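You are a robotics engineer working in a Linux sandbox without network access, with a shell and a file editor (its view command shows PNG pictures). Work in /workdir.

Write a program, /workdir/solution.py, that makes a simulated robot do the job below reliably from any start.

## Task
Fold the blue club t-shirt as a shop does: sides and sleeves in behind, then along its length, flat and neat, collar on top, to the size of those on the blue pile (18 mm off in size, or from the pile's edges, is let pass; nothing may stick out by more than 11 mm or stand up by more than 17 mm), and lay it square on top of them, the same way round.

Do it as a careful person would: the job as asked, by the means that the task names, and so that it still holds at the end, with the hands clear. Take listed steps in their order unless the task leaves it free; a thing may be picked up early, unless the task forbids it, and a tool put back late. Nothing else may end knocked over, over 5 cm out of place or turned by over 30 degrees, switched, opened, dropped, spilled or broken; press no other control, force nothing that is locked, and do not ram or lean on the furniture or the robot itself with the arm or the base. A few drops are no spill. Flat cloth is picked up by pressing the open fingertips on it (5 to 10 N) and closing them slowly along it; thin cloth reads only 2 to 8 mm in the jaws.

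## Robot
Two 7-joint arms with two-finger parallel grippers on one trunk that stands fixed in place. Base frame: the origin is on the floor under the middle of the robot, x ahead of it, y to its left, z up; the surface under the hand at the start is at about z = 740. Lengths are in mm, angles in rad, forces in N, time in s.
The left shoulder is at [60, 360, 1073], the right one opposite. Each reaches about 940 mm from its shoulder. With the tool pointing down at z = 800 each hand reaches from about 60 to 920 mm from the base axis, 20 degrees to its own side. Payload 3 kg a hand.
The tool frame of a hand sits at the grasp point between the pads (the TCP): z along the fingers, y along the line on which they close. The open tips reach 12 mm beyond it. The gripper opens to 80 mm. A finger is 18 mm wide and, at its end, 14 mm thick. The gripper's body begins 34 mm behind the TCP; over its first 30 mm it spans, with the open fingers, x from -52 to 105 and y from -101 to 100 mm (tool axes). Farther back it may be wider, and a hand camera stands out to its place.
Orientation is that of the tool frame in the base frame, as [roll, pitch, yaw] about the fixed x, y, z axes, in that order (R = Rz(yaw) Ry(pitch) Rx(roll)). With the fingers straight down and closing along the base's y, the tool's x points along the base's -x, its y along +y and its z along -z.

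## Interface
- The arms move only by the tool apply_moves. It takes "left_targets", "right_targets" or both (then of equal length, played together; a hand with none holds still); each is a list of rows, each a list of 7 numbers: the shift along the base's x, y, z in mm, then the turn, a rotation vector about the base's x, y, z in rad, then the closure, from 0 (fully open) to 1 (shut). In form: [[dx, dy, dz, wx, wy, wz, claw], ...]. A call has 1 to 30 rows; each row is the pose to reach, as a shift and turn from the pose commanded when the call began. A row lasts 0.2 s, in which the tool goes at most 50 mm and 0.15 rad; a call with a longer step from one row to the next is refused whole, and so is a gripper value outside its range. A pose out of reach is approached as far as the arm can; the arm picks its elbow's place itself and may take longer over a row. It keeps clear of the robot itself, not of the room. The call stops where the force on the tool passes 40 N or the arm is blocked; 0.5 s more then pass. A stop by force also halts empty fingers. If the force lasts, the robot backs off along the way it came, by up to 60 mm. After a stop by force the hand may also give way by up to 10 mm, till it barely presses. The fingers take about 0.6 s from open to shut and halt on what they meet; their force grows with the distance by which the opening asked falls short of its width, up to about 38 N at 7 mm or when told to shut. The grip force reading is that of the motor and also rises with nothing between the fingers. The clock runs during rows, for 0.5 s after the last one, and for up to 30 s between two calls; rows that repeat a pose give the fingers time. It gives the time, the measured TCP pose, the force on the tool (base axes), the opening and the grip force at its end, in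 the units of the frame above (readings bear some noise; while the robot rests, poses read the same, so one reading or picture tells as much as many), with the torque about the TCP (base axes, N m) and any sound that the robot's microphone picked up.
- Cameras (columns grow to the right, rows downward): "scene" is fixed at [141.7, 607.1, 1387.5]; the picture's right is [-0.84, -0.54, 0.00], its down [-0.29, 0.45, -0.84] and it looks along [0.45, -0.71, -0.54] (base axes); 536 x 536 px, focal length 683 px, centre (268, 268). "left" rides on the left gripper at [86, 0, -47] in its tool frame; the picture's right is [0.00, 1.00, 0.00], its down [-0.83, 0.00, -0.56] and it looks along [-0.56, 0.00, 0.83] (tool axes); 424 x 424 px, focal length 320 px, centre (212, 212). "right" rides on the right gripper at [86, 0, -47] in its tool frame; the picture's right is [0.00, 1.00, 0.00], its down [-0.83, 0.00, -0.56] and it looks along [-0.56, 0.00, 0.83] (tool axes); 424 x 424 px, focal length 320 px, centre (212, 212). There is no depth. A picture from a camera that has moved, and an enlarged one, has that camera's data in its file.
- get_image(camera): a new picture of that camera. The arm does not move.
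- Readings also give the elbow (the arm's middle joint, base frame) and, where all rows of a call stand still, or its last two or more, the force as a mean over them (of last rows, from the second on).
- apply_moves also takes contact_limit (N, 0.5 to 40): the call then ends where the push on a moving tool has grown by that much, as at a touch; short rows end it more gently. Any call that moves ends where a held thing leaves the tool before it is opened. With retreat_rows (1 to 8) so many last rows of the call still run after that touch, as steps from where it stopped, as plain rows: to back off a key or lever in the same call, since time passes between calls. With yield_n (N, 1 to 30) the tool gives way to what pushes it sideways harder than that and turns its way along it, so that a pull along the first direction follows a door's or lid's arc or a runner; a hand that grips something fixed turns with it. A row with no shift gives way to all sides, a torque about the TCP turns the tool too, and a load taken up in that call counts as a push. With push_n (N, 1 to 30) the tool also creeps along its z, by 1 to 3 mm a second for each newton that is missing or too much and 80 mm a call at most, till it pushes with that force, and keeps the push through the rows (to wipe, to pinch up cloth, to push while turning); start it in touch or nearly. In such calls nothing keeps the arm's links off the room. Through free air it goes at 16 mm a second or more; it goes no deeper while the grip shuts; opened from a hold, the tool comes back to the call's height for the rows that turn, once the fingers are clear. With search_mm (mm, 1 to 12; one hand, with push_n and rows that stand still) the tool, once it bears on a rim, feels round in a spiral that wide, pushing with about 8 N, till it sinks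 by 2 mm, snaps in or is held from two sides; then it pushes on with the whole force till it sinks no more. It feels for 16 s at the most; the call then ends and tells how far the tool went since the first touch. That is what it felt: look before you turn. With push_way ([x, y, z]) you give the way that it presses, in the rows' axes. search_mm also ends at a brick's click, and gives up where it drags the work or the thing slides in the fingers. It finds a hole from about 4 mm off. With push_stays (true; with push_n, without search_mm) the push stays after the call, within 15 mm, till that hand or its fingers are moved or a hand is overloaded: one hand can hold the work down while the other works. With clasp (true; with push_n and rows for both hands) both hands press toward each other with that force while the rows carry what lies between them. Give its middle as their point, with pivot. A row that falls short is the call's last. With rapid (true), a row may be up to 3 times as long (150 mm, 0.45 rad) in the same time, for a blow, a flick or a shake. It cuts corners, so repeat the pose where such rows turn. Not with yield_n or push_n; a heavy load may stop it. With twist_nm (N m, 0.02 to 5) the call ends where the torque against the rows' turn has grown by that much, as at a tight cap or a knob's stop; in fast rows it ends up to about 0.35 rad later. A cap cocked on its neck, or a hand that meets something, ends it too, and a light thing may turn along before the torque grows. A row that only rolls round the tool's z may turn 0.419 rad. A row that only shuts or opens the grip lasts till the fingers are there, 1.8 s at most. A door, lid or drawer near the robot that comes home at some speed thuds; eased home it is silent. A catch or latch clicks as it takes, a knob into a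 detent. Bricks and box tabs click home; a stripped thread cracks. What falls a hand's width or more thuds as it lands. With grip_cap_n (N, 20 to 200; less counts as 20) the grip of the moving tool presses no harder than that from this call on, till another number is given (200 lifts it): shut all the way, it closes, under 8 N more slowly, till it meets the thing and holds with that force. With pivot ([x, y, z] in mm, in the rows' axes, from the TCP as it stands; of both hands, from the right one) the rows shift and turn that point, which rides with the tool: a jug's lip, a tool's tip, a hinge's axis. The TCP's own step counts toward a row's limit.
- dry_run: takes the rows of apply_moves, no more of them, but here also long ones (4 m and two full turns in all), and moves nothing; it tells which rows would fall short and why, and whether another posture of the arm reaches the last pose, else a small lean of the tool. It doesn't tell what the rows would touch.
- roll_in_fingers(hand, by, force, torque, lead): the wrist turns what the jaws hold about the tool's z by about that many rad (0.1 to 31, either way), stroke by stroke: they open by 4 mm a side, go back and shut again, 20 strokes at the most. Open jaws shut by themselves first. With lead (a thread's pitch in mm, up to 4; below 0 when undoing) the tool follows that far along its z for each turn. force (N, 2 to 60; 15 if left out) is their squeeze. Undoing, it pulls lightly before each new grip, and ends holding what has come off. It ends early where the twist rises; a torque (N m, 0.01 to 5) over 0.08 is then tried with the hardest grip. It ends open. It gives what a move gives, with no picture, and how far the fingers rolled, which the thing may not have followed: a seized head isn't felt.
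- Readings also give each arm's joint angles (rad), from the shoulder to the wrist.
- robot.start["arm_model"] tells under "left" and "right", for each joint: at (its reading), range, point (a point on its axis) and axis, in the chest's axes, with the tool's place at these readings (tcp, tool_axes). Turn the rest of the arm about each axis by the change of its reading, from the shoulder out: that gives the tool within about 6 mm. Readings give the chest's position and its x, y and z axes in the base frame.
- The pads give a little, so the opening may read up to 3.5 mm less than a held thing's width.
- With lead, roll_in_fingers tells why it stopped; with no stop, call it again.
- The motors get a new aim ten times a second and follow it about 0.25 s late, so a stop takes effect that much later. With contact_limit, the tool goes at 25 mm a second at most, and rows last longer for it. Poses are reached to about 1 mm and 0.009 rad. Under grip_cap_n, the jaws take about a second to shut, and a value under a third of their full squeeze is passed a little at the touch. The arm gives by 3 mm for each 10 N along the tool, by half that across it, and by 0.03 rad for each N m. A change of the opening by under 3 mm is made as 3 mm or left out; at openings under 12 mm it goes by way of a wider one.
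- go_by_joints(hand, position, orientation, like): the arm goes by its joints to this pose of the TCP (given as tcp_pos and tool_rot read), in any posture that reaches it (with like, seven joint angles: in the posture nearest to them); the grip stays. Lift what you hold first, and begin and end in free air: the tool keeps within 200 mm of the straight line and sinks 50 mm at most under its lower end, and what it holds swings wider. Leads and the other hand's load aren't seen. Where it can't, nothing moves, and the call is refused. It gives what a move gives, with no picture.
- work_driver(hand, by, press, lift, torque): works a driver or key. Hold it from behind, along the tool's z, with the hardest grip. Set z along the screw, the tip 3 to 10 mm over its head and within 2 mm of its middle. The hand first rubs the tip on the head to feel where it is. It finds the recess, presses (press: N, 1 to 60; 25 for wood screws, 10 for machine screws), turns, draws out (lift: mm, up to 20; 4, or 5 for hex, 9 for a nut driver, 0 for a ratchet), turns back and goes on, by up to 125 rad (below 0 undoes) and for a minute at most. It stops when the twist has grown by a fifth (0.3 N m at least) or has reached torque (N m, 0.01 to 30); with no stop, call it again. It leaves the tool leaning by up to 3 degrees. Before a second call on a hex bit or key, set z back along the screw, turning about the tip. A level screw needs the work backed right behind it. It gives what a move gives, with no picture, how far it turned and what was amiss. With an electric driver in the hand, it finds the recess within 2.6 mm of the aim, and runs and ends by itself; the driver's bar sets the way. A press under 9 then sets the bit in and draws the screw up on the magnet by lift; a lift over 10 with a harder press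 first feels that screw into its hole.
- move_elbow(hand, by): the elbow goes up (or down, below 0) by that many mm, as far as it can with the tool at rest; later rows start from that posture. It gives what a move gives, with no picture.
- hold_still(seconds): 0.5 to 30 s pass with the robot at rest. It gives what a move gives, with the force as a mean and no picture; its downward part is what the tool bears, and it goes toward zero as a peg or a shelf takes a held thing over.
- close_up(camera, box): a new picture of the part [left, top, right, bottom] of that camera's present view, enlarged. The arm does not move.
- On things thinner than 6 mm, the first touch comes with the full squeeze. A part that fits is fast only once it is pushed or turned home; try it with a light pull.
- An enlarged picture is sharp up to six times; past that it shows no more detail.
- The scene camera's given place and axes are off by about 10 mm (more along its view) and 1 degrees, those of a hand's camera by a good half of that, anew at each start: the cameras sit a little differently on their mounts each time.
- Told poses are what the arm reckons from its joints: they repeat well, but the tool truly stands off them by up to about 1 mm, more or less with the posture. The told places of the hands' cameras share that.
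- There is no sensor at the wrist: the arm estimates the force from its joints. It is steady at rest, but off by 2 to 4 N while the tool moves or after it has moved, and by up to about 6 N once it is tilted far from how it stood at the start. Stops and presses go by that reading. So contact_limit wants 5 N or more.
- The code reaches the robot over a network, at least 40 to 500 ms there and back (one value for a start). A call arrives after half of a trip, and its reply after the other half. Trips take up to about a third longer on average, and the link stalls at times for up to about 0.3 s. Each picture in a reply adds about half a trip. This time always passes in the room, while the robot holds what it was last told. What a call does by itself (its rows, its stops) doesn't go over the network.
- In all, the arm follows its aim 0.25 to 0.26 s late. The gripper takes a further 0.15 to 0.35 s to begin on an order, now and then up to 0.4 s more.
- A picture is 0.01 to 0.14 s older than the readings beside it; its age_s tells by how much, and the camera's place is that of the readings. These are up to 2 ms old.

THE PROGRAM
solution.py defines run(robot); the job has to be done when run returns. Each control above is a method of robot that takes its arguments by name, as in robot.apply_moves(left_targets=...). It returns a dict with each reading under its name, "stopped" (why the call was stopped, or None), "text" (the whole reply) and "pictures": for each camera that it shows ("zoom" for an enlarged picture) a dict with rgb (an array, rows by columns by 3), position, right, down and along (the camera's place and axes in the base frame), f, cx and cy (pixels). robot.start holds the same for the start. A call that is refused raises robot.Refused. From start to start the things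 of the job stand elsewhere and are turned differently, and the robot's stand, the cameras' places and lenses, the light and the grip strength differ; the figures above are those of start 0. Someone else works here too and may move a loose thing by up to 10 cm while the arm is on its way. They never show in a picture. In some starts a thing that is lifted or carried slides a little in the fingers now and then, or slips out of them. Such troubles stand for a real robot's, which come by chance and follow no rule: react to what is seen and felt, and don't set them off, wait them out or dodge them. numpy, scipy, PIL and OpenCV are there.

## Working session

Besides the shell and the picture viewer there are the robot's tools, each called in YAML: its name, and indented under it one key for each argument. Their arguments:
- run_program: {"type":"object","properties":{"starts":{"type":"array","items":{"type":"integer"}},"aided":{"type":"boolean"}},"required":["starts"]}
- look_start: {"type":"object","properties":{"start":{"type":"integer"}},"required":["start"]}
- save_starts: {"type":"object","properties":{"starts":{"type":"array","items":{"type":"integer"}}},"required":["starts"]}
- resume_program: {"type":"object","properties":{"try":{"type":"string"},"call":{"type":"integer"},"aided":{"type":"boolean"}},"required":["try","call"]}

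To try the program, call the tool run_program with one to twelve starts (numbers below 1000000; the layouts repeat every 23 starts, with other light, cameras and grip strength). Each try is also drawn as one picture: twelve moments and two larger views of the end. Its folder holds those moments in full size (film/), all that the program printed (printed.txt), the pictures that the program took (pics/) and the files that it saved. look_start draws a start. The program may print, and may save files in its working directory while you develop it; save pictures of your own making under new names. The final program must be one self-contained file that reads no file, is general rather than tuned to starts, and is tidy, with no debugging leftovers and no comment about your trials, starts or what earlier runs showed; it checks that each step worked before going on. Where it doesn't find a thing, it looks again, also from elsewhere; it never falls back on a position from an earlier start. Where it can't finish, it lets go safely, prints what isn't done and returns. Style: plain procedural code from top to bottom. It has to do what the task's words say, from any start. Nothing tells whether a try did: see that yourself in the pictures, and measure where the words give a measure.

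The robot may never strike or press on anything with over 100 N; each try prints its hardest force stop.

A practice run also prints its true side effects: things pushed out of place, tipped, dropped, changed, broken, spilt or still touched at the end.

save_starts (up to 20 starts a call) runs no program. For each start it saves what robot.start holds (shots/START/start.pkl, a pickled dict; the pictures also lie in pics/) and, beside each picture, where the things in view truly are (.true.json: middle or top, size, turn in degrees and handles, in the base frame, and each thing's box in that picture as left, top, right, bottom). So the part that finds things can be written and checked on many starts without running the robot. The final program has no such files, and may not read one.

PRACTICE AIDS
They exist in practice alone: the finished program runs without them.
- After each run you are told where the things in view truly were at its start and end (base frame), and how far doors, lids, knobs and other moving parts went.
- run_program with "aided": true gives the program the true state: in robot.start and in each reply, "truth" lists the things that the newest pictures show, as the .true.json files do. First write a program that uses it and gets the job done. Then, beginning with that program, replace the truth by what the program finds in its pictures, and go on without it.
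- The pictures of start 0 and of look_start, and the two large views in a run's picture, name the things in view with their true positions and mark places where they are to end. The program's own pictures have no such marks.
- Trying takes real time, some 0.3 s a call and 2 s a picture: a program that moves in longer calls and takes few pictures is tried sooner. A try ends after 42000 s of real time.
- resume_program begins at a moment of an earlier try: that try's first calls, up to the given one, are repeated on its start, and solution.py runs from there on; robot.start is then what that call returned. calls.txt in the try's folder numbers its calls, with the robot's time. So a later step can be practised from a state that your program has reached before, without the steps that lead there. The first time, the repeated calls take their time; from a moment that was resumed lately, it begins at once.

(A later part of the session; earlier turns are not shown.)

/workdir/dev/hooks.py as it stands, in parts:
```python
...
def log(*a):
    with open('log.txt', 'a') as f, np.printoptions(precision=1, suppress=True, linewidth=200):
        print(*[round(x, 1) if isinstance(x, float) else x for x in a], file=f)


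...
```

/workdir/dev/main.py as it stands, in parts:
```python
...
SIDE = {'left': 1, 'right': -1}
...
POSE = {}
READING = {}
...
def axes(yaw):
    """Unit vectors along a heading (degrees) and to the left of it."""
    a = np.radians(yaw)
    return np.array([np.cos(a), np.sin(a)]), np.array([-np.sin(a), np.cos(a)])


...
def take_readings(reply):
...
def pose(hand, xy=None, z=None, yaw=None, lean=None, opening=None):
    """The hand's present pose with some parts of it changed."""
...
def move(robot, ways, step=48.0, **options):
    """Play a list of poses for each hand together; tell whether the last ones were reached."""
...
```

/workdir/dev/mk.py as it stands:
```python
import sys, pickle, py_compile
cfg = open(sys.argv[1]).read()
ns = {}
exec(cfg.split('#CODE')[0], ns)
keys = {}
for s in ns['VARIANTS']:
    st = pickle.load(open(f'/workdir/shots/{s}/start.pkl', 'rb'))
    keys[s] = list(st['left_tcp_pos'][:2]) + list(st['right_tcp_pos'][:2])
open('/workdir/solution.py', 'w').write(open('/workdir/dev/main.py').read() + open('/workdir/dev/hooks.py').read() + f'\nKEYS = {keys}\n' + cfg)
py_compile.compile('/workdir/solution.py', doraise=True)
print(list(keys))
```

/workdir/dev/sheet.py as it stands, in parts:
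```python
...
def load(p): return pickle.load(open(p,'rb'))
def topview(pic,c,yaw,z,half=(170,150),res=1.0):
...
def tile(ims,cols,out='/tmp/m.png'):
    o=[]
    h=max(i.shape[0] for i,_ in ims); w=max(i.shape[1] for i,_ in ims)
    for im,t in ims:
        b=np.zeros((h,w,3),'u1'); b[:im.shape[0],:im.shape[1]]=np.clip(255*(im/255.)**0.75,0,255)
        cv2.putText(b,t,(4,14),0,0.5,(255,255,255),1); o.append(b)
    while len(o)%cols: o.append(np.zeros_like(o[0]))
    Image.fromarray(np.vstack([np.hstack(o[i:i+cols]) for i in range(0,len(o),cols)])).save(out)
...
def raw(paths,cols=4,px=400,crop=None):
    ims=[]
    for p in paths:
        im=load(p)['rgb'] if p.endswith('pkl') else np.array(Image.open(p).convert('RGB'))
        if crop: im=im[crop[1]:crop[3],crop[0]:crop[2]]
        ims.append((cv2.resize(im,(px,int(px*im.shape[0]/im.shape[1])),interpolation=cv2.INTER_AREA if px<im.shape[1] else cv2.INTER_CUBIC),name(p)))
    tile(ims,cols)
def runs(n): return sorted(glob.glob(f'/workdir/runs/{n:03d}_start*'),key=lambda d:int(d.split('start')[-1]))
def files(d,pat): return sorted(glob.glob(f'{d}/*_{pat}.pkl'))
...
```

View /tmp/m1.png

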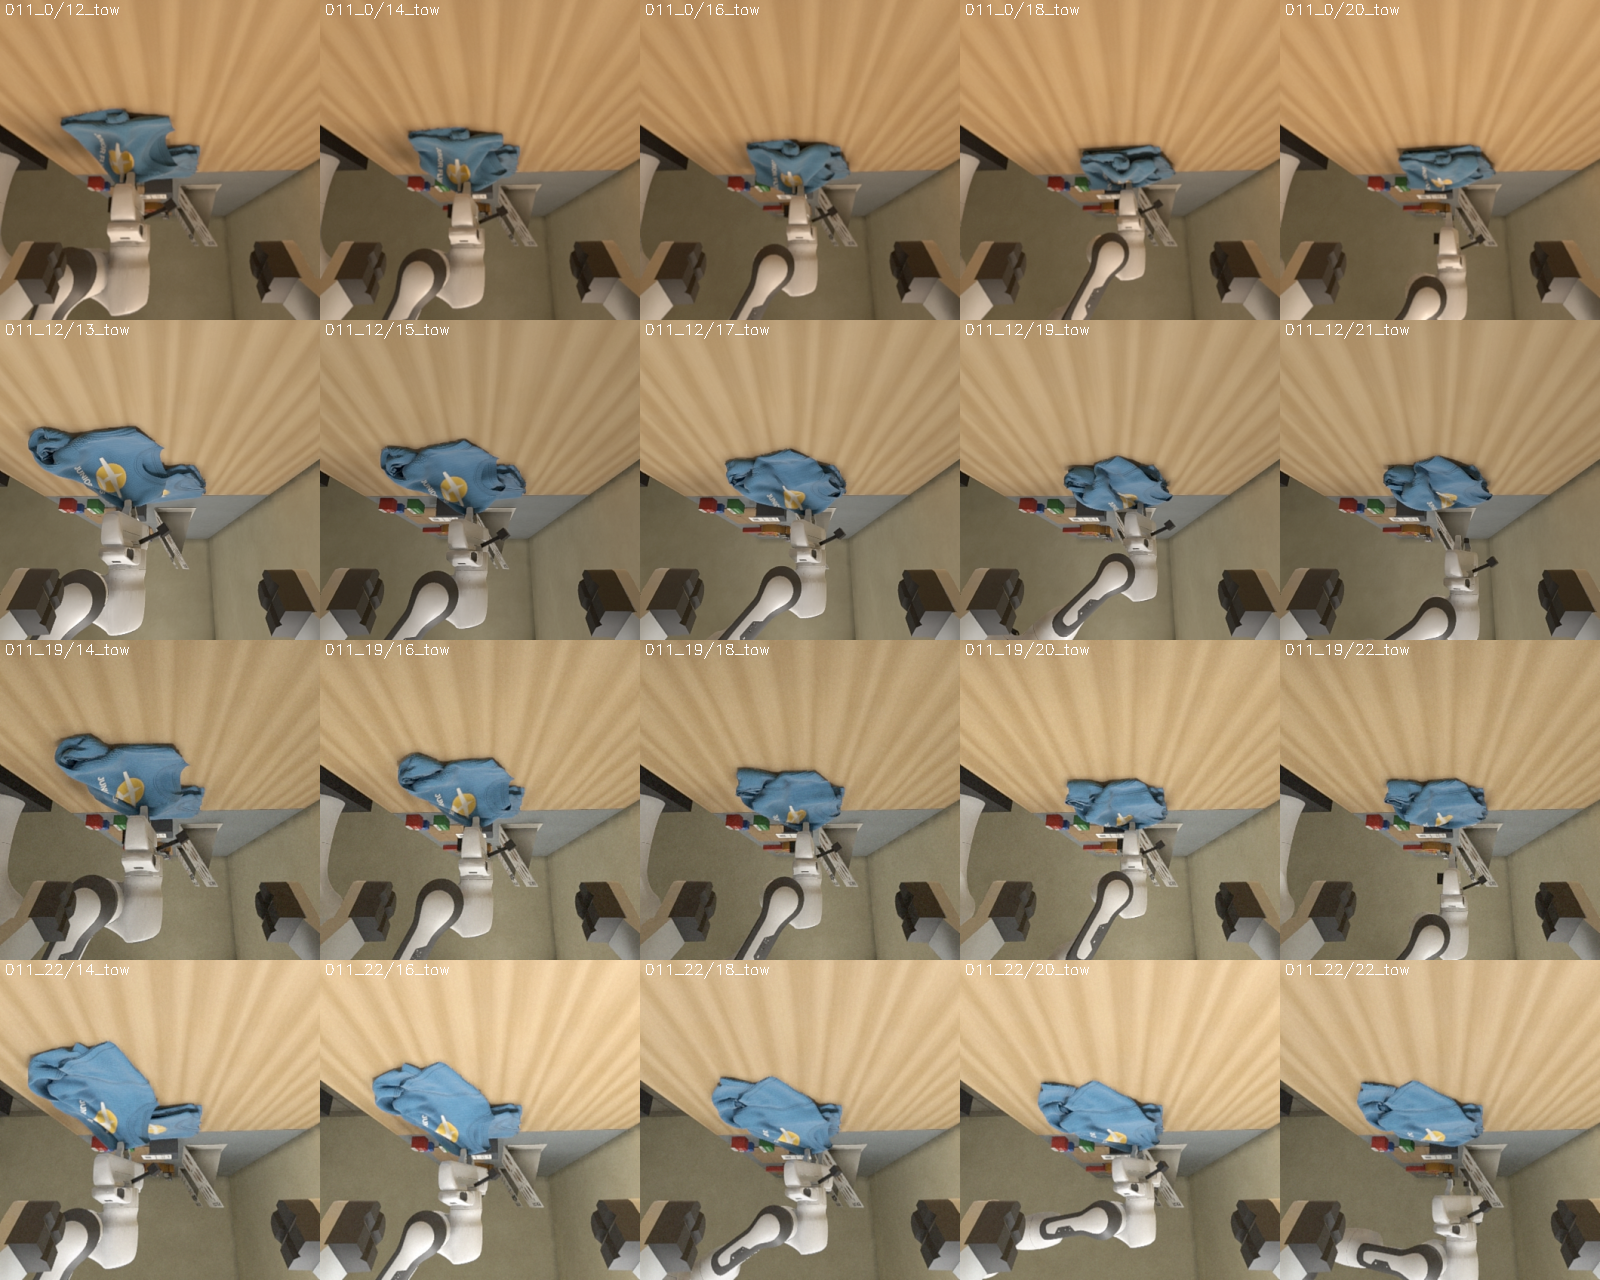

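View /tmp/m.png

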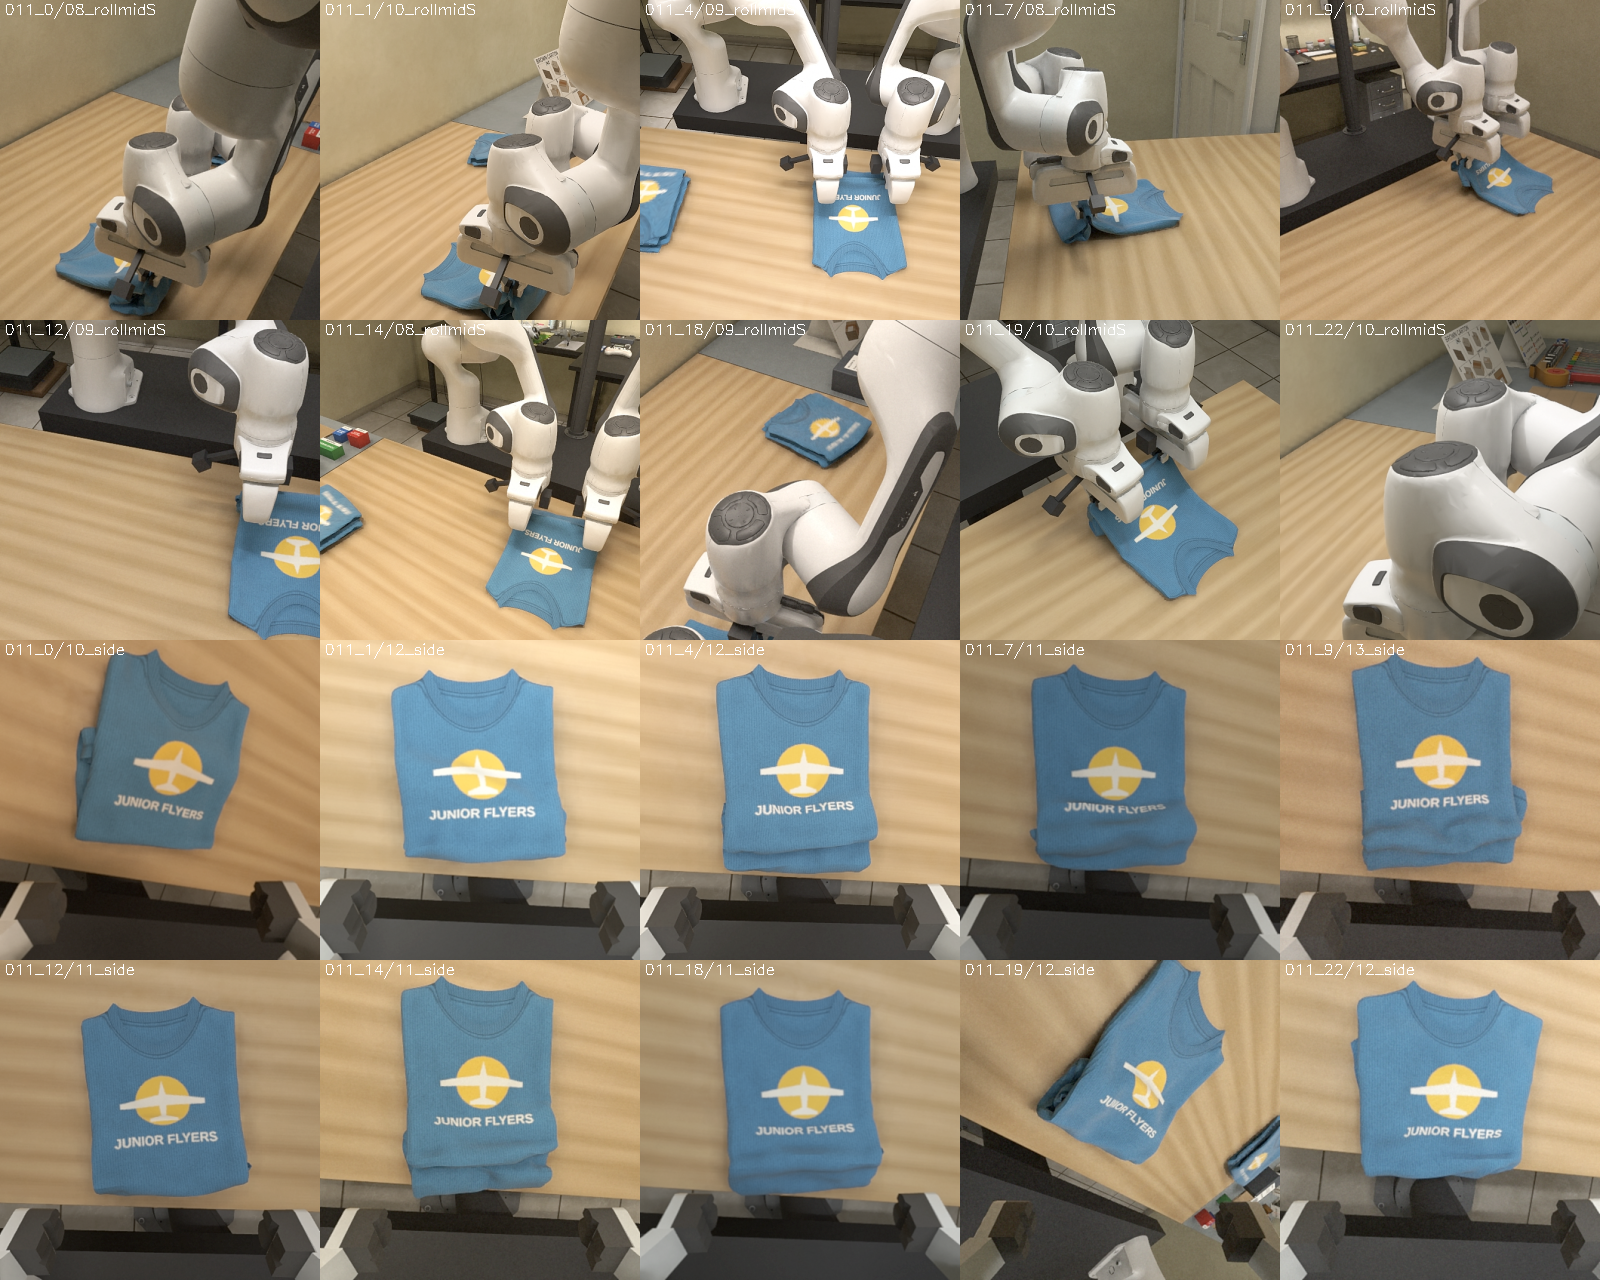

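```bash
cd /workdir/dev; python3 -c "
from sheet import *
ims=[]
for d in runs(7):
    try: pic=load(d+'/o3.pkl')
    except: continue
    L=open(d+'/log.txt').read().split('\n'); i=[k for k,l in enumerate(L) if l.startswith('[pinched')][-1]
    w=','.join(x.split(' w ')[1].split()[0] for x in L[i+1:i+3]); tz=L[-2].split('top_z\': ')[1][:3]
    ims.append((topview(pic,(510,35),0,752,(160,170)),d.split('start')[-1]+' w'+w+' z'+tz))
tile(ims,4,'/tmp/m1.png')
raw([d+'/f3_top.pkl' for d in runs(7) if not d.endswith('259')],cols=4,px=400)
"; grep -A3 -E '^\[(hang|o3)' ../runs/007_start75/log.txt | cut -c1-220
```

```text
[hang] t=63.9 real=1900 stop=None pics=[]
     left [702.9, 137.4, 1026.0] F [-0.1, -2.0, -1.1] w 3.3 38.7
     right [701.7, -45.7, 1026.8] F [-0.5, 1.2, 1.6] w 7.0 39.0
     {'centre': [707.0, 36.0, 916.0], 'top_z': 1038.0, 'own_corners': [[714.0, 139.0, 790.0], [709.0, -39.0, 794.0], [714.0, 38.0, 863.0], [704.0, 38.0, 845.0]], 'lies_open': 0.1, 'neck': [740.0, 28.0, 803.0]}
--
[o3] t=79.7 real=2400 stop=None pics=[]
     left [469.8, 46.3, 1200.5] F [1.5, 0.7, -0.9] w 80.0 0.1
     right [399.2, -380.5, 1000.7] F [0.4, 0.3, 4.2] w 79.8 0.0
     {'centre': [504.0, 39.0, 752.0], 'top_z': 775.0, 'own_corners': [[621.0, 153.0, 753.0], [605.0, -32.0, 757.0], [562.0, 38.0, 755.0], [583.0, 49.0, 745.0]], 'lies_open': 0.31, 'neck': [623.0, 34.0, 742.0]}
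```

View /tmp/m1.png

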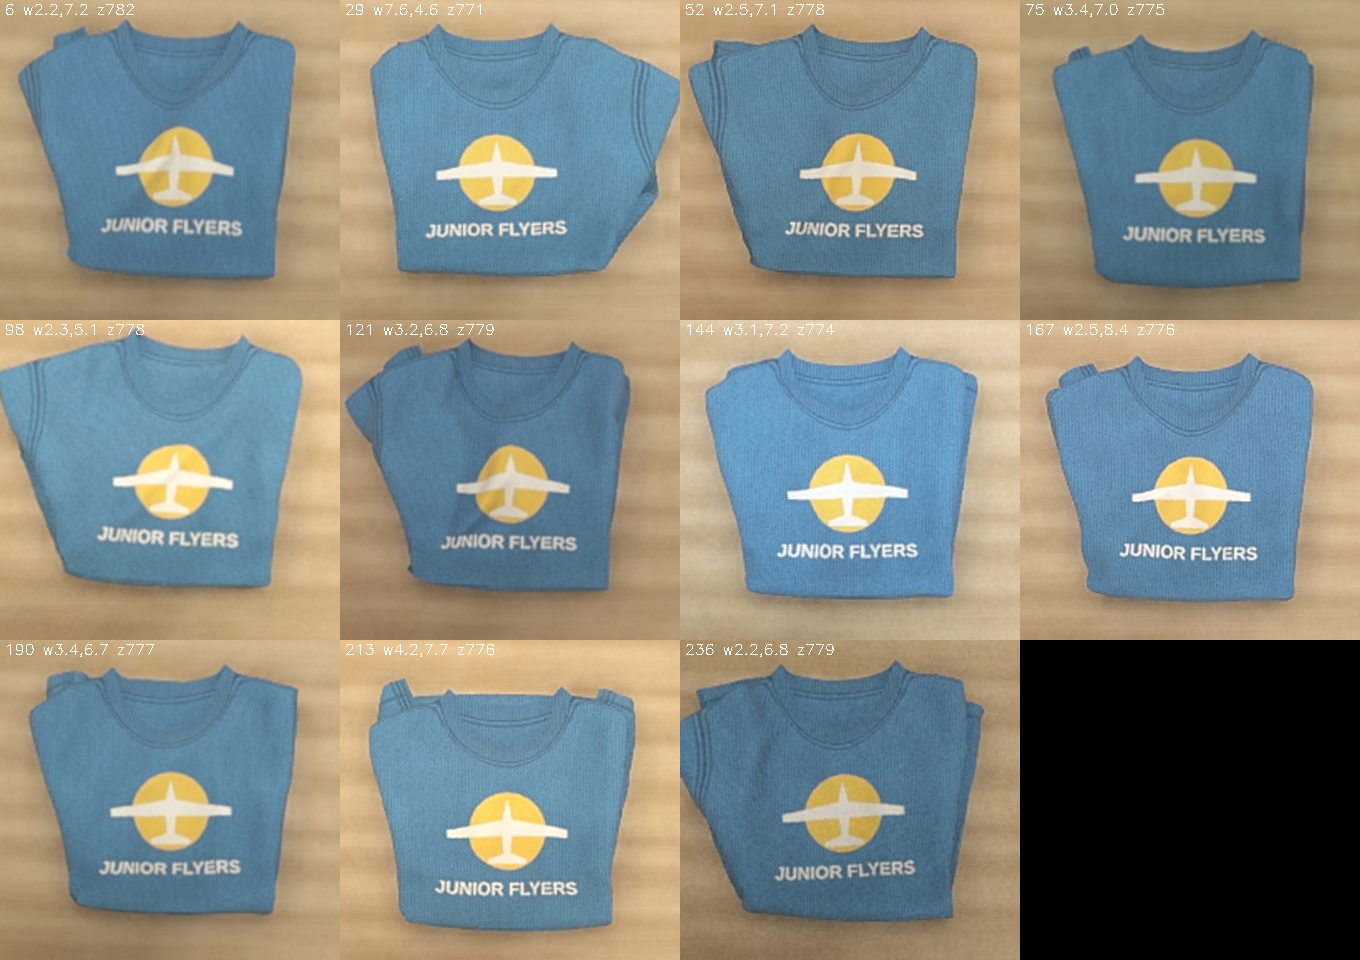

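View /tmp/m.png

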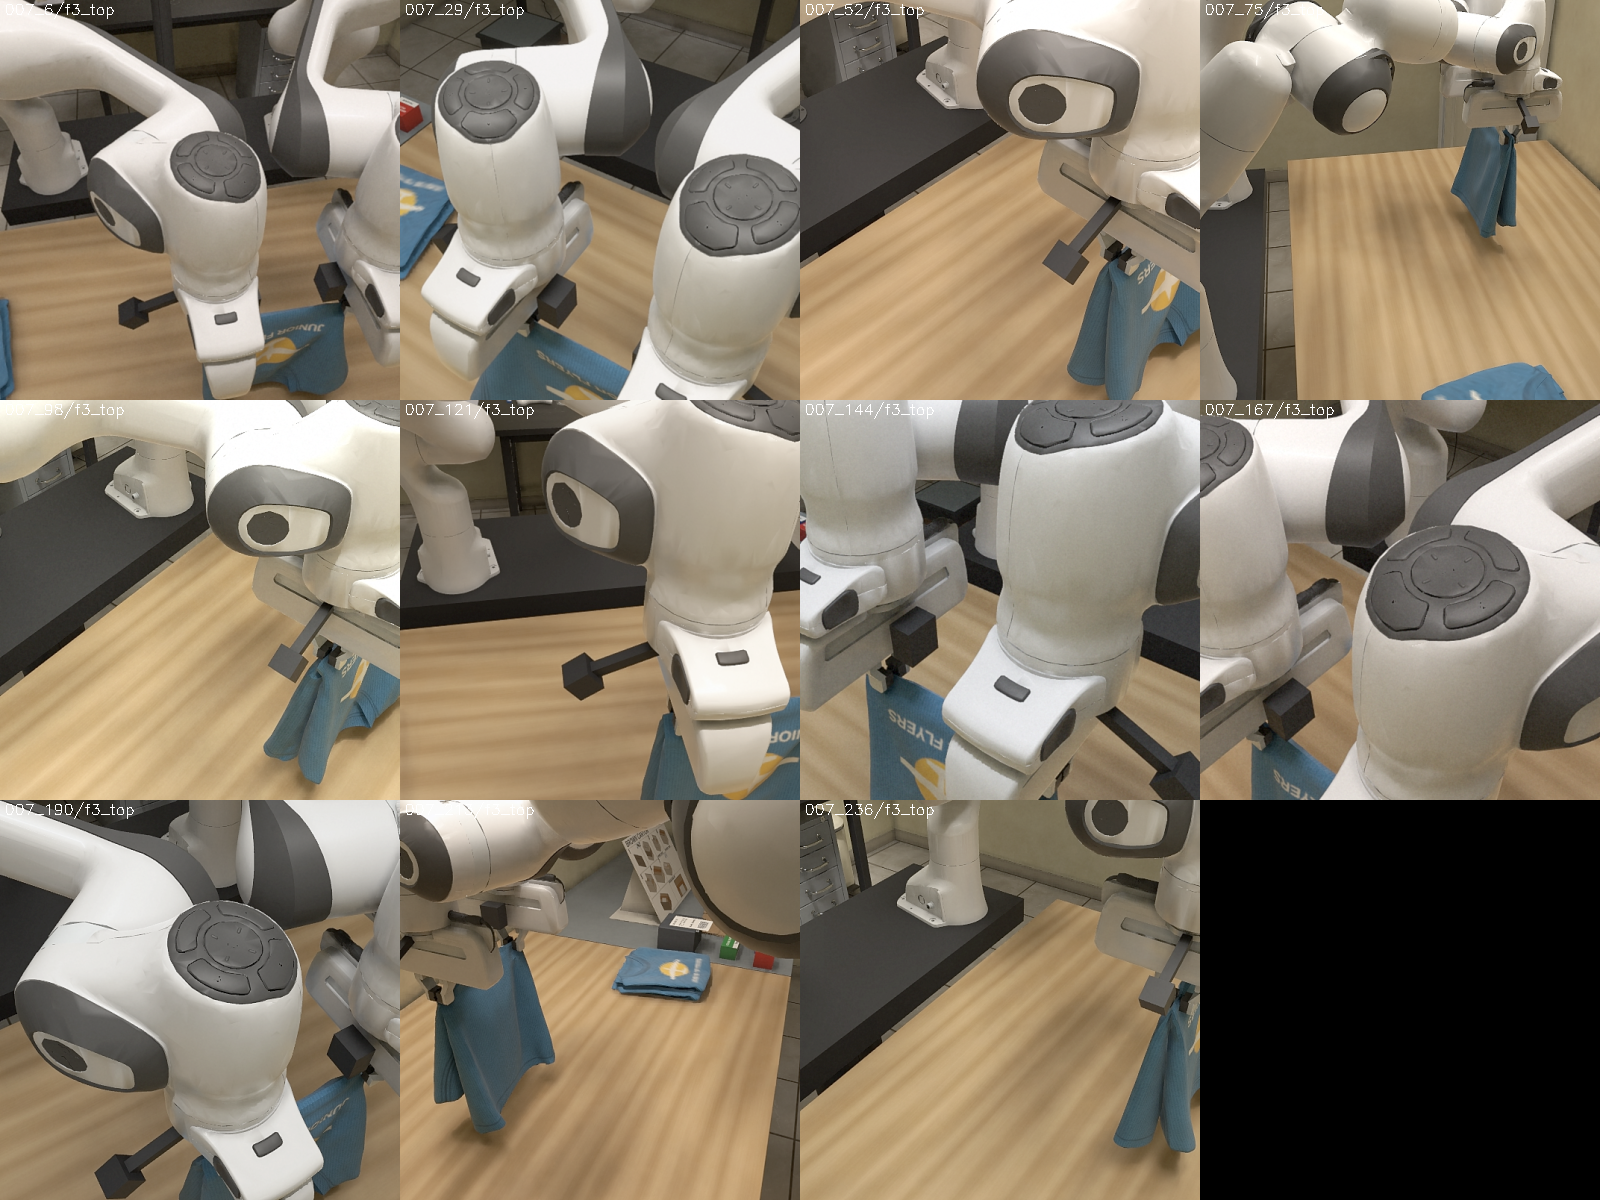

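```bash
cd /workdir; python3 -c "
import json,glob,numpy as np
for s in range(23):
    T={}
    for f in glob.glob(f'shots/{s}/pics/*.true.json'):
        d=json.load(open(f)); d=d if isinstance(d,list) else d.get('things',d)
        for t in d: T[(t['name'],round(t['centre'][2]))]=t
    p=sorted([t for k,t in T.items() if 'folded' in k[0]],key=lambda t:-t['centre'][2])[0]
    fe=[t for k,t in T.items() if 'feeder' in k[0]]
    a=np.radians(p['yaw']+90); c=np.array(p['centre'][:2]); v=np.array([-np.sin(a),np.cos(a)]); u=np.array([np.cos(a),np.sin(a)])
    ymin=min((c+122*i*u-107*v)[1] for i in (-1,1))
    print(s,c,p['yaw']+90,'ymin',round(ymin),'mid',np.round(c-107*v),[(t['centre'],t.get('size'),t.get('foot_top_z')) for t in fe])
import pickle
m=pickle.load(open('shots/0/start.pkl','rb'))['arm_model']['right']
print([(j['range']) for j in m['joints']] if 'joints' in m else m)
"; cd dev; python3 -c "
from sheet import *
raw(['../runs/011_start4/'+f.split('/')[-1] for f in files('../runs/011_start4','rollmidS')]+['../shots/3/pics/000_scene.png'],cols=2,px=800)"; grep -h '!!' ../runs/011_start{3,5}/log.txt | cut -c1-330
```

```text
0 [ 580. -407.] 6.0 ymin -526 mid [ 591. -513.] []
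1 [ 717. -397.] 25.0 ymin -546 mid [ 762. -494.] []
2 [ 714. -428.] 0.0 ymin -535 mid [ 714. -535.] []
3 [ 555. -565.] 15.0 ymin -700 mid [ 583. -668.] []
4 [ 525. -415.] 5.0 ymin -532 mid [ 534. -522.] []
5 [ 655. -333.] -3.0 ymin -446 mid [ 649. -440.] []
6 [ 545. -524.] 8.0 ymin -647 mid [ 560. -630.] []
7 [ 603. -425.] -8.0 ymin -548 mid [ 588. -531.] []
8 [ 595. -447.] 9.0 ymin -572 mid [ 612. -553.] []
9 [ 677. -556.] 17.0 ymin -694 mid [ 708. -658.] []
10 [ 550. -425.] -9.0 ymin -550 mid [ 533. -531.] []
11 [ 565. -496.] -1.0 ymin -605 mid [ 563. -603.] []
12 [ 697. -452.] 24.0 ymin -599 mid [ 741. -550.] []
13 [ 645. -511.] 9.0 ymin -636 mid [ 662. -617.] []
14 [ 679. -449.] -11.0 ymin -577 mid [ 659. -554.] []
15 [ 676. -491.] -7.0 ymin -612 mid [ 663. -597.] []
16 [ 697. -410.] 3.0 ymin -523 mid [ 703. -517.] []
17 [ 665. -410.] -10.0 ymin -537 mid [ 646. -515.] [([556.0, -650.0, 777.0], [120.0, 118.0, 75.0], [740.0, 815.0])]
18 [ 564. -547.] -12.0 ymin -677 mid [ 542. -652.] []
19 [ 593. -384.] 4.0 ymin -499 mid [ 600. -491.] []
20 [ 655. -451.] 10.0 ymin -578 mid [ 674. -556.] []
21 [ 703. -525.] 5.0 ymin -642 mid [ 712. -632.] []
22 [ 617. -561.] 7.0 ymin -682 mid [ 630. -667.] []
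{'at': [0.32568, 0.05288, 0.08151, 2.04326, -0.00419, 1.04545, 0.40876], 'range': [[-2.86234, 2.86234], [-1.72788, 1.72788], [-2.86234, 2.86234], [0.10472, 3.03687], [-2.86234, 2.86234], [-0.57596, 3.12414], [-3.64774, 2.07694]], 'point': [[60.0, -360.0, 0.0], [60.0, -360.0, 0.0], [75.8, -354.7, 315.6], [151.4, -322.0, 311.2], [494.3, -173.6, 190.1], [494.3, -173.6, 190.1], [575.0, -138.5, 83.1]], 'axis': [[0.0, 0.0, 1.0], [-0.32, 0.9474, 0.0], [0.05, 0.0169, 0.9986], [-0.396, 0.9182, 0.0043], [0.7937, 0.3446, -0.5013], [-0.3979, 0.9174, 0.0007], [-0.0002, 0.0007, -1.0]], 'slides': [False, False, False, False, False, False, False], 'tcp': [575.0, -138.4, -16.9], 'tool_axes': [[-1.0, -0.0005, 0.0002], [-0.0005, 1.0, 0.0007], [-0.0002, 0.0007, -1.0]]}
   !! None ['left hand out of reach, approached as far as the arm can: row 2 (row 2: joint 4 at its end (1 is at the shoulder); short by 20.0 mm and 0.0 rad)'] [[736.0, 280.0, 761.0, -173.0, 0.0, 0.0], [301.0, 223.0, 761.0, 7.0, 0.0, 0.0]]
   !! None ['left hand out of reach, approached as far as the arm can: row 4 (row 4: the arm is stretched; short by 19.0 mm and 0.0 rad)'] [[728.0, -69.0, 1031.0, -171.0, 0.0, -0.0], [293.0, -127.0, 1018.0, 9.0, 0.0, -0.0]]
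   !! None ['left hand out of reach, approached as far as the arm can: row 5 (row 5: the arm is stretched; short by 23.0 mm and 0.0 rad)'] [[1713.0, -747.0, 912.0, -173.0, 20.0, 2.0], [1336.0, -858.0, 893.0, 9.0, 15.0, 2.0]]
   !! None ['left hand out of reach, approached as far as the arm can: row 1 (row 1: the arm is stretched; short by 46.0 mm and 0.0 rad)'] [[1884.0, -825.0, 874.0, -172.0, 18.0, 3.0], [1465.0, -898.0, 870.0, 8.0, 17.0, 3.0]]
```

View /tmp/m.png

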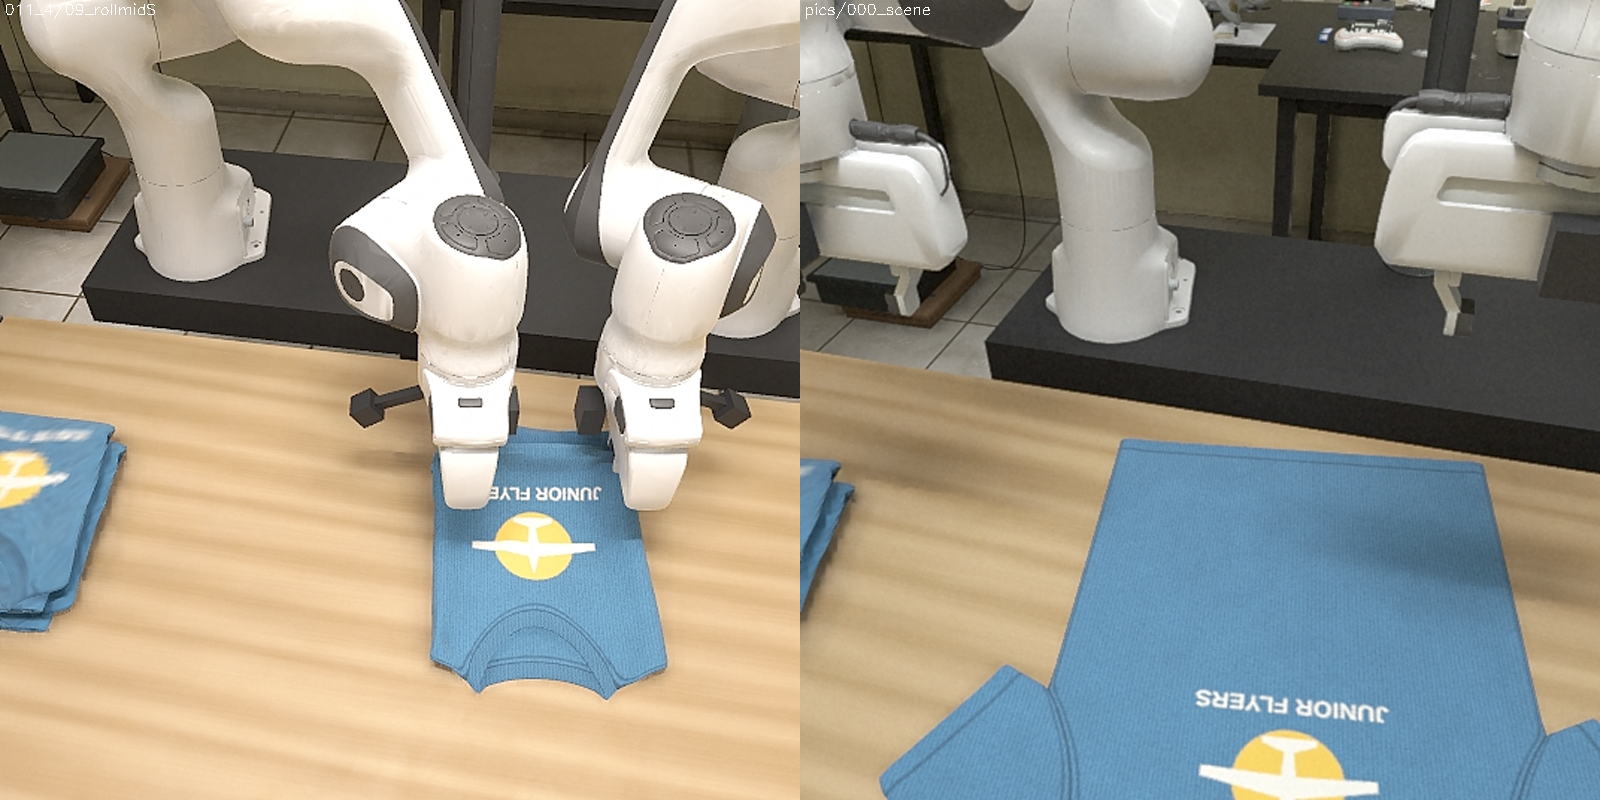

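```bash
cd /workdir/dev; cat > c2.py <<'EOF'
BASE = {}
VARIANTS = {}
#CODE
def run(robot):
    take_readings(robot.start)
    for c, z in [((540, 130), 850), ((660, 150), 1020), ((380, 110), 850)]:
        for lam in (0, 10, 18):
            v = axes(7)[1]
            def at(s): return {h: [pose(h, np.array(c) + side * s / 2 * v, z, 7 - 90 * side, -side * lam * v, 40)] for h, side in SIDE.items()}
            move(robot, at(190))
            move(robot, at(50), step=6)
            log(c, lam, np.linalg.norm(POSE['left'][:2] - POSE['right'][:2]), POSE['left'], POSE['right'], READING['left_force'])
            move(robot, at(190))
EOF
python3 mk.py c2.py
```

```text
[]
```

run_program:
  starts: [0]
  aided: true

```text
start 0: the program ran to its end; ended at 50 s after 27 calls; force stops 2, the hardest at 49 N; side effects: none; picture: runs/012_start0/film.png
truly, at the start (base frame, mm): blue club t-shirt middle [577.0, 90.0, 742.0], its own corners (two of the hem, then the upper outer ends) [[311.0, 263.0, 742.0], [324.0, -102.0, 743.0], [713.0, -180.0, 743.0], [694.0, 368.0, 743.0]], the middle of its top edge [801.0, 97.0, 742.0], 100% lying open; folded blue t-shirt middle [580.0, -407.0, 771.0], turned -84.0 degrees; folded blue t-shirt middle [592.0, -398.0, 750.0], turned -87.0 degrees
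truly, at the end (base frame, mm): blue club t-shirt middle [577.0, 90.0, 742.0], its own corners (two of the hem, then the upper outer ends) [[311.0, 263.0, 742.0], [324.0, -102.0, 743.0], [713.0, -180.0, 743.0], [694.0, 368.0, 743.0]], the middle of its top edge [801.0, 97.0, 742.0], 100% lying open
```

```bash
cd /workdir/runs; cut -c1-230 012_start0/log.txt; for d in 011_start*; do echo $d; grep -E '^(   (strip|tucked)|half)' $d/log.txt | sed 's/np.float64//g' | cut -c1-170 | grep -v tucked; done
```

```text
   !! stopped in row 10 (left hand): the arm was blocked (hand on the other arm); the commanded pose is now the measured one [] [[537.0, 155.0, 850.0, -83.0, -0.0, 0.0], [543.0, 105.0, 850.0, 97.0, 0.0, 0.0]]
(540, 130) 0 103.6 [534.5 181.9 849.3 -82.9   0.   -0.2   0.5] [546.3  79.  850.1  97.    0.2   0.3   0.5] [0.5, 0.2, 0.7]
   !! stopped in row 12 (right hand): the force on the tool passed its limit at 41 N (the readings are from after the stop) (hand on the other arm); the commanded pose is now the measured one [] [[537.0, 155.0, 850.0, -83.0, 1.0, 
(540, 130) 10 80.4 [539.9 169.4 848.  -82.6   1.5 -13.1   0.5] [549.8  89.6 848.5  97.1  -1.6  13.2   0.5] [1.5, 0.9, -1.0]
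(540, 130) 18 67.0 [538.9 163.3 850.2 -82.6   2.4 -19.6   0.5] [547.4  96.8 849.7  97.1  -2.3  19.9   0.5] [-2.4, 23.5, -0.6]
   !! stopped in row 10 (left hand): the arm was blocked (hand on the other arm); the commanded pose is now the measured one [] [[657.0, 175.0, 1020.0, -83.0, 0.0, -0.0], [663.0, 125.0, 1020.0, 97.0, 0.0, 0.0]]
(660, 150) 0 104.0 [ 653.8  202.  1019.   -82.9   -0.1   -0.2    0.5] [ 667.8   98.9 1020.    97.     0.1   -0.2    0.5] [-0.4, 0.8, -0.4]
(660, 150) 10 82.0 [ 661.8  190.7 1019.2  -82.4    1.7  -12.3    0.5] [ 673.3  109.5 1019.    97.2   -1.4   12.2    0.5] [-0.3, 37.6, -0.4]
(660, 150) 18 67.8 [ 659.2  183.4 1020.3  -82.7    2.4  -19.3    0.5] [ 668.7  116.3 1020.5   96.9   -2.    19.4    0.5] [-1.6, 22.1, 0.9]
   !! stopped in row 9 (left hand): the arm was blocked (hand on the other arm); the commanded pose is now the measured one [] [[377.0, 135.0, 850.0, -83.0, 0.0, -0.0], [383.0, 85.0, 850.0, 97.0, 0.0, 0.0]]
(380, 110) 0 104.1 [373.7 161.  849.3 -83.1  -0.3  -0.2   0.5] [386.7  57.7 849.2  97.    0.1   0.1   0.5] [0.1, 0.0, -0.3]
   !! stopped in row 12 (right hand): the force on the tool passed its limit at 49 N (the readings are from after the stop) (hand on the other arm); the commanded pose is now the measured one [] [[377.0, 135.0, 850.0, -83.0, 1.0, 
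(380, 110) 10 82.8 [377.4 149.7 848.1 -82.7   1.5 -11.6   0.5] [387.9  67.6 847.2  97.   -1.8  12.3   0.5] [0.0, 0.5, -0.5]
   !! None ["left hand out of reach, approached as far as the arm can: row 1 (row 1: the arm would meet the robot's body; short by 0.0 mm and 0.07 rad)"] [[368.0, 204.0, 850.0, -83.0, 2.0, -18.0], [392.0, 16.0, 850.0, 97.0, -2.0, 
(380, 110) 18 66.0 [379.2 141.9 849.5 -83.    2.4 -19.9   0.5] [386.9  76.4 850.   96.9  -2.2  20.7   0.5] [-0.3, 30.2, -2.4]
011_start0
half [337.6 125.5] 7.7 ((173.33156939712273), (-83.11458577677188)) [103. 104. 104. 104. 103. 103. 103. 102. 103. 105. 107. 107.]
   strip [579.2 151.8] 7.8 204.3 488.6 L [103. 102. 102. 102. 102. 100. 102. 105. 105.] R [104. 102. 102. 103. 103. 103. 102. 102. 101.]
011_start1
half [274.7 132.8] 6.8 ((174.97436924738753), (-84.19179764455318)) [106. 105. 106. 107. 107. 107. 107. 105. 104. 105. 108. 106.]
   strip [516.  152.3] 6.3 211.8 492.1 L [108. 105. 105. 106. 106. 105. 106. 110. 111.] R [107. 106. 106. 106. 105. 106. 106. 108. 108.]
011_start12
half [304.  152.1] 6.7 ((178.14316562336), (-83.39470169253345)) [104. 104. 104. 104. 105. 105. 104. 103. 102. 104. 106. 106.]
   strip [547.3 171.8] 6.1 207.4 492.0 L [103. 102. 102. 103. 104. 103. 105. 109. 110.] R [101. 103. 103. 103. 103. 104. 105. 106. 107.]
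011_start14
half [302.9 124.9] 8.0 ((178.23455508175678), (-82.67838588194832)) [106. 105. 105. 105. 105. 105. 104. 103. 103. 106. 108. 109.]
   strip [545.7 149.2] 8.7 206.5 494.5 L [105. 104. 103. 103. 103. 102. 103. 107. 109.] R [102. 102. 103. 103. 104. 103. 104. 103. 105.]
011_start18
half [273.6 123.1] 8.0 ((174.45250148391838), (-82.65559558397022)) [105. 106. 105. 105. 105. 105. 105. 103. 104. 106. 109. 108.]
   strip [515.7 148.9] 7.7 205.3 486.3 L [103. 103. 102. 103. 103. 101. 103. 107. 108.] R [105. 102. 102. 103. 103. 103. 103. 103. 103.]
011_start19
half [301.4 190.6] 8.4 ((179.1601354505933), (-82.53531957289923)) [104. 103. 104. 106. 106. 106. 106. 104. 104. 105. 106. 104.]
   strip [543.3 215.4] 8.1 211.9 493.1 L [107. 109. 107. 106. 106. 105. 106. 108. 108.] R [105. 106. 106. 107. 107. 106. 106. 105. 104.]
011_start22
half [336.1 123.5] 8.2 ((176.10089821887627), (-82.88309957141455)) [105. 105. 106. 106. 105. 105. 105. 103. 103. 107. 109. 109.]
   strip [576.9 150.1] 8.6 206.5 486.9 L [106. 104. 104. 103. 103. 102. 103. 106. 104.] R [102. 103. 103. 103. 104. 104. 103. 102. 103.]
011_start3
half [1466.2 -811.3] 9.2 ((-1000.0), (-80.78354434646785)) [-1000. -1000. -1000. -1000. -1000. -1000. -1000. -1000. -1000. -1000. -1000. -1000.]
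011_start4
half [338.7 133.1] 7.8 ((180.04849908638573), (-82.74105439836906)) [104. 106. 105. 104. 105. 104. 104. 102. 103. 105. 106. 110.]
   strip [583.  157.1] 8.0 209.7 489.3 L [101. 105. 106. 106. 105. 103. 103. 108. 109.] R [104. 104. 105. 106. 105. 105. 104. 103. 102.]
011_start5
half [334.8 211.8] 8.7 ((179.50453743715195), (-82.28651143292403)) [103. 103. 104. 104. 105. 105. 105. 104. 103. 104. 105. 104.]
011_start7
half [273.7 158.1] 8.2 ((175.02430329525723), (-82.94967015934172)) [106. 104. 104. 104. 105. 104. 103. 102. 103. 105. 106. 109.]
   strip [517.8 183.8] 8.6 209.5 492.0 L [108. 105. 105. 105. 104. 104. 104. 108. 110.] R [104. 106. 104. 105. 104. 105. 105. 104. 101.]
011_start9
half [258.9 123.3] 7.9 ((172.5425659153121), (-83.08582270688912)) [105. 106. 105. 106. 106. 106. 105. 104. 104. 106. 109. 109.]
   strip [499.7 146.6] 8.2 208.5 490.1 L [107. 106. 105. 105. 104. 103. 104. 107. 109.] R [103. 105. 105. 104. 103. 103. 104. 104. 105.]
```

```bash
cd /workdir/dev; sed -e 's/t=[0-9.]* real=[0-9]*//' -e 's/Fz[-0-9.]*//g' ../runs/011_start22/log.txt | sed -n 6,18p | cut -c1-220;  sed -e 's/t=[0-9.]* real=[0-9]*//' -e 's/Fz[-0-9.]*//g' ../runs/011_start3/log.txt | sed -n 6,12p | cut -c1-220; python3 -c "
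from sheet import *
raw(files('../runs/011_start5','shirt')[2:6]+files('../runs/011_start22','shirt')[2:5]+files('../runs/011_start3','shirt')[2:3],cols=4,px=330)"; for d in ../runs/011_start*; do grep -A1 -E '^\[pinched' $d/log.txt | grep -E 'pinched|fixed' | sed -E 's/t=[0-9.]* real=[0-9]*//; s/Fz[-0-9.]*//g; s/top.*//; s/[LR]\[[^]]*\]//g; s/\[pinched\]/|/; s/ +/ /g' | tr -d '\n'; echo " $(head -1 $d/log.txt | grep -oE "'cap.*")"; done
```

```text
spread [320.4 -60.5] -4.1 361.9 495.5
[flat]   top 747.0 c [579, -81, 742] neck [802, -100, 742] [[336, 124, 742], [304, -239, 743], [681, -365, 743], [730, 182, 743]]
goal [336. 120.]
[pinched]  L[776, 12, 756, -184] w4.3/12.3  R[342, 41, 755, -4] w3.6/39.6  top 759.0 c [580, -75, 743] neck [803, -88, 742] [[336, 111, 742], [305, -226, 743], [682, -353, 742], [737, 165, 742]]
[fixed]  L[776, 13, 756, -184] w4.0/25.1  R[342, 41, 755, -4] w4.0/25.7  top 759.0 c [580, -75, 743] neck [803, -88, 742] [[336, 111, 742], [305, -226, 743], [682, -353, 742], [737, 164, 741]]
   !! None ['left hand out of reach, approached as far as the arm can: row 6 (row 6: the arm is stretched; short by 20.0 mm and 0.0 rad)'] [[766.0, -162.0, 945.0, -184.0, 7.0, -1.0], [328.0, -134.0, 945.0, -4.0, 0.0, 0.0
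[top]  L[769, -68, 845, -184] w3.6/25.4  R[333, -55, 860, -4] w4.3/26.1  top 857.0 c [575, -118, 768] neck [800, -86, 742] [[323, -45, 781], [304, -228, 742], [682, -352, 742], [718, 19, 741]]
[laid]  L[770, 280, 762, -173] w3.6/25.2  R[335, 223, 761, 7] w4.3/26.2  top 765.0 c [597, 133, 745] neck [814, 184, 742] [[334, 167, 742], [354, -50, 743], [749, -100, 742], [712, 274, 741]]
[released]  L[770, 280, 871, -173] w21.6/0.0  R[335, 223, 871, 7] w22.3/0.1  top 763.0 c [596, 133, 745] neck [814, 184, 742] [[336, 167, 742], [354, -50, 743], [749, -100, 742], [711, 274, 741]]
half [336.1 123.5] 8.2 (np.float64(176.10089821887627), np.float64(-82.88309957141455)) [105. 105. 106. 106. 105. 105. 105. 103. 103. 107. 109. 109.]
[pinched]  L[796, 83, 755, -173] w4.0/25.7  R[364, 27, 755, 7] w2.9/25.6  top 764.0 c [597, 129, 745] neck [815, 171, 742] [[336, 167, 741], [352, -35, 744], [751, -90, 742], [711, 274, 741]]
[top]  L[773, 256, 940, -173] w4.0/25.6  R[340, 200, 942, 7] w2.9/25.4  top 936.0 c [582, 234, 823] neck [802, 262, 841] [[336, 167, 742], [323, 184, 870], [702, 244, 759], [710, 273, 741]]
[laid]  L[797, 81, 761, -172] w4.0/26.6  R[363, 24, 761, 7] w2.9/26.2  top 765.0 c [593, 154, 746] neck [814, 169, 742] [[336, 163, 742], [339, 73, 741], [704, 224, 750], [710, 273, 741]]
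spread [273.6 -89.9] 8.9 361.1 495.6
[flat]   top 748.0 c [531, -52, 742] neck [753, -19, 742] [[247, 91, 742], [301, -270, 743], [697, -305, 743], [616, 238, 743]]
goal [302. 120.]
[pinched]  L[701, 84, 754, -171] w4.0/19.0  R[271, 14, 755, 9] w3.8/30.4  top 755.0 c [531, -45, 743] neck [751, -6, 742] [[249, 77, 742], [299, -257, 742], [695, -292, 742], [624, 228, 743]]
[top]  L[729, -86, 941, -171] w4.0/18.7  R[297, -160, 942, 9] w3.8/29.9  top 941.0 c [546, -141, 822] neck [762, -83, 831] [[286, -150, 864], [299, -257, 742], [695, -292, 742], [669, -79, 777]]
   !! None ['left hand out of reach, approached as far as the arm can: row 2 (row 2: joint 4 at its end (1 is at the shoulder); short by 20.0 mm and 0.0 rad)'] [[736.0, 280.0, 761.0, -173.0, 0.0, 0.0], [301.0, 223.0, 761
[laid]  L[728, -69, 921, -171] w4.0/18.5  R[293, -127, 908, 9] w3.8/29.8  top 918.0 c [546, -124, 804] neck [762, -66, 811] [[284, -119, 830], [302, -254, 743], [695, -292, 741], [673, -60, 755]]
| w4.2/11.8 w3.6/37.9 | w3.6/38.1 w3.8/13.4 | w3.4/38.0 w7.4/22.1 | w6.4/12.1 w7.8/12.4 | w11.6/33.3  'cap': 0, 'fix': 0}
| w3.7/30.2 w3.7/29.9 | w4.7/9.7 w4.7/8.6 [fixed] w3.7/29.9 w3.7/30.5 | w5.9/23.0 w7.4/24.1 | w6.5/23.8 w9.6/29.8 | w5.0/30.1  'cap': 0, 'fix': 1}
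| w3.6/26.1 w3.9/25.6 | w3.9/26.8 w3.6/26.6 | w5.3/24.1 w4.5/23.8 | w9.2/26.9 w10.9/24.3 | w3.6/25.5  'cap': 30, 'fix': 0}
| w3.5/24.9 w4.9/16.2 | w4.1/25.3 w4.1/25.2 | w6.4/25.2 w5.8/24.7 | w6.7/20.7 w7.0/19.4 | w7.5/19.7  'cap': 0, 'fix': 1}
| w3.4/34.5 w3.6/33.7 | w4.6/12.1 w3.4/9.2 [fixed] w4.6/11.2 w3.4/8.8 | w6.1/16.5 w7.2/19.9 | w9.4/33.1 w9.2/33.8 | w7.8/6.4 [fixed] w7.8/6.1  'cap': 0, 'fix': 2}
| w4.2/8.4 w3.8/28.6 | w3.8/28.7 w3.8/28.8 | w7.8/19.8 w6.8/21.7 | w7.0/16.7 w7.5/5.7 | w6.0/10.3  'cap': 30, 'fix': 0}
| w4.3/12.3 w3.6/39.6 [fixed] w4.0/25.1 w4.0/25.7 | w4.0/25.7 w2.9/25.6 | w6.5/25.1 w7.9/23.4 | w5.8/22.9 w4.0/24.3 | w5.4/27.0  'cap': 0, 'fix': 1}
| w4.0/19.0 w3.8/30.4  'cap': 0, 'fix': 2}
| w3.9/23.8 w4.2/23.7 | w3.9/5.9 w4.1/24.1 | w5.3/24.1 w8.2/12.4 | w8.3/4.9 w7.7/16.6 | w7.5/6.8  'cap': 30, 'fix': 0}
| w3.3/39.7 w3.3/40.4 | w3.3/40.1 w3.3/40.2  'cap': 0, 'fix': 1}
| w3.2/33.2 w3.6/34.3 | w2.8/33.2 w2.4/28.8 | w6.4/29.0 w6.4/29.0 | w11.2/27.7 w12.8/24.5 | w6.8/28.3  'cap': 30, 'fix': 0}
| w3.8/24.8 w4.0/25.6 | w3.4/40.2 w4.0/13.2 [fixed] w3.4/40.5 w4.0/13.5 | w5.2/39.5 w7.0/25.6 | w7.6/36.2 w10.2/35.8 | w8.8/17.1  'cap': 0, 'fix': 2}
```

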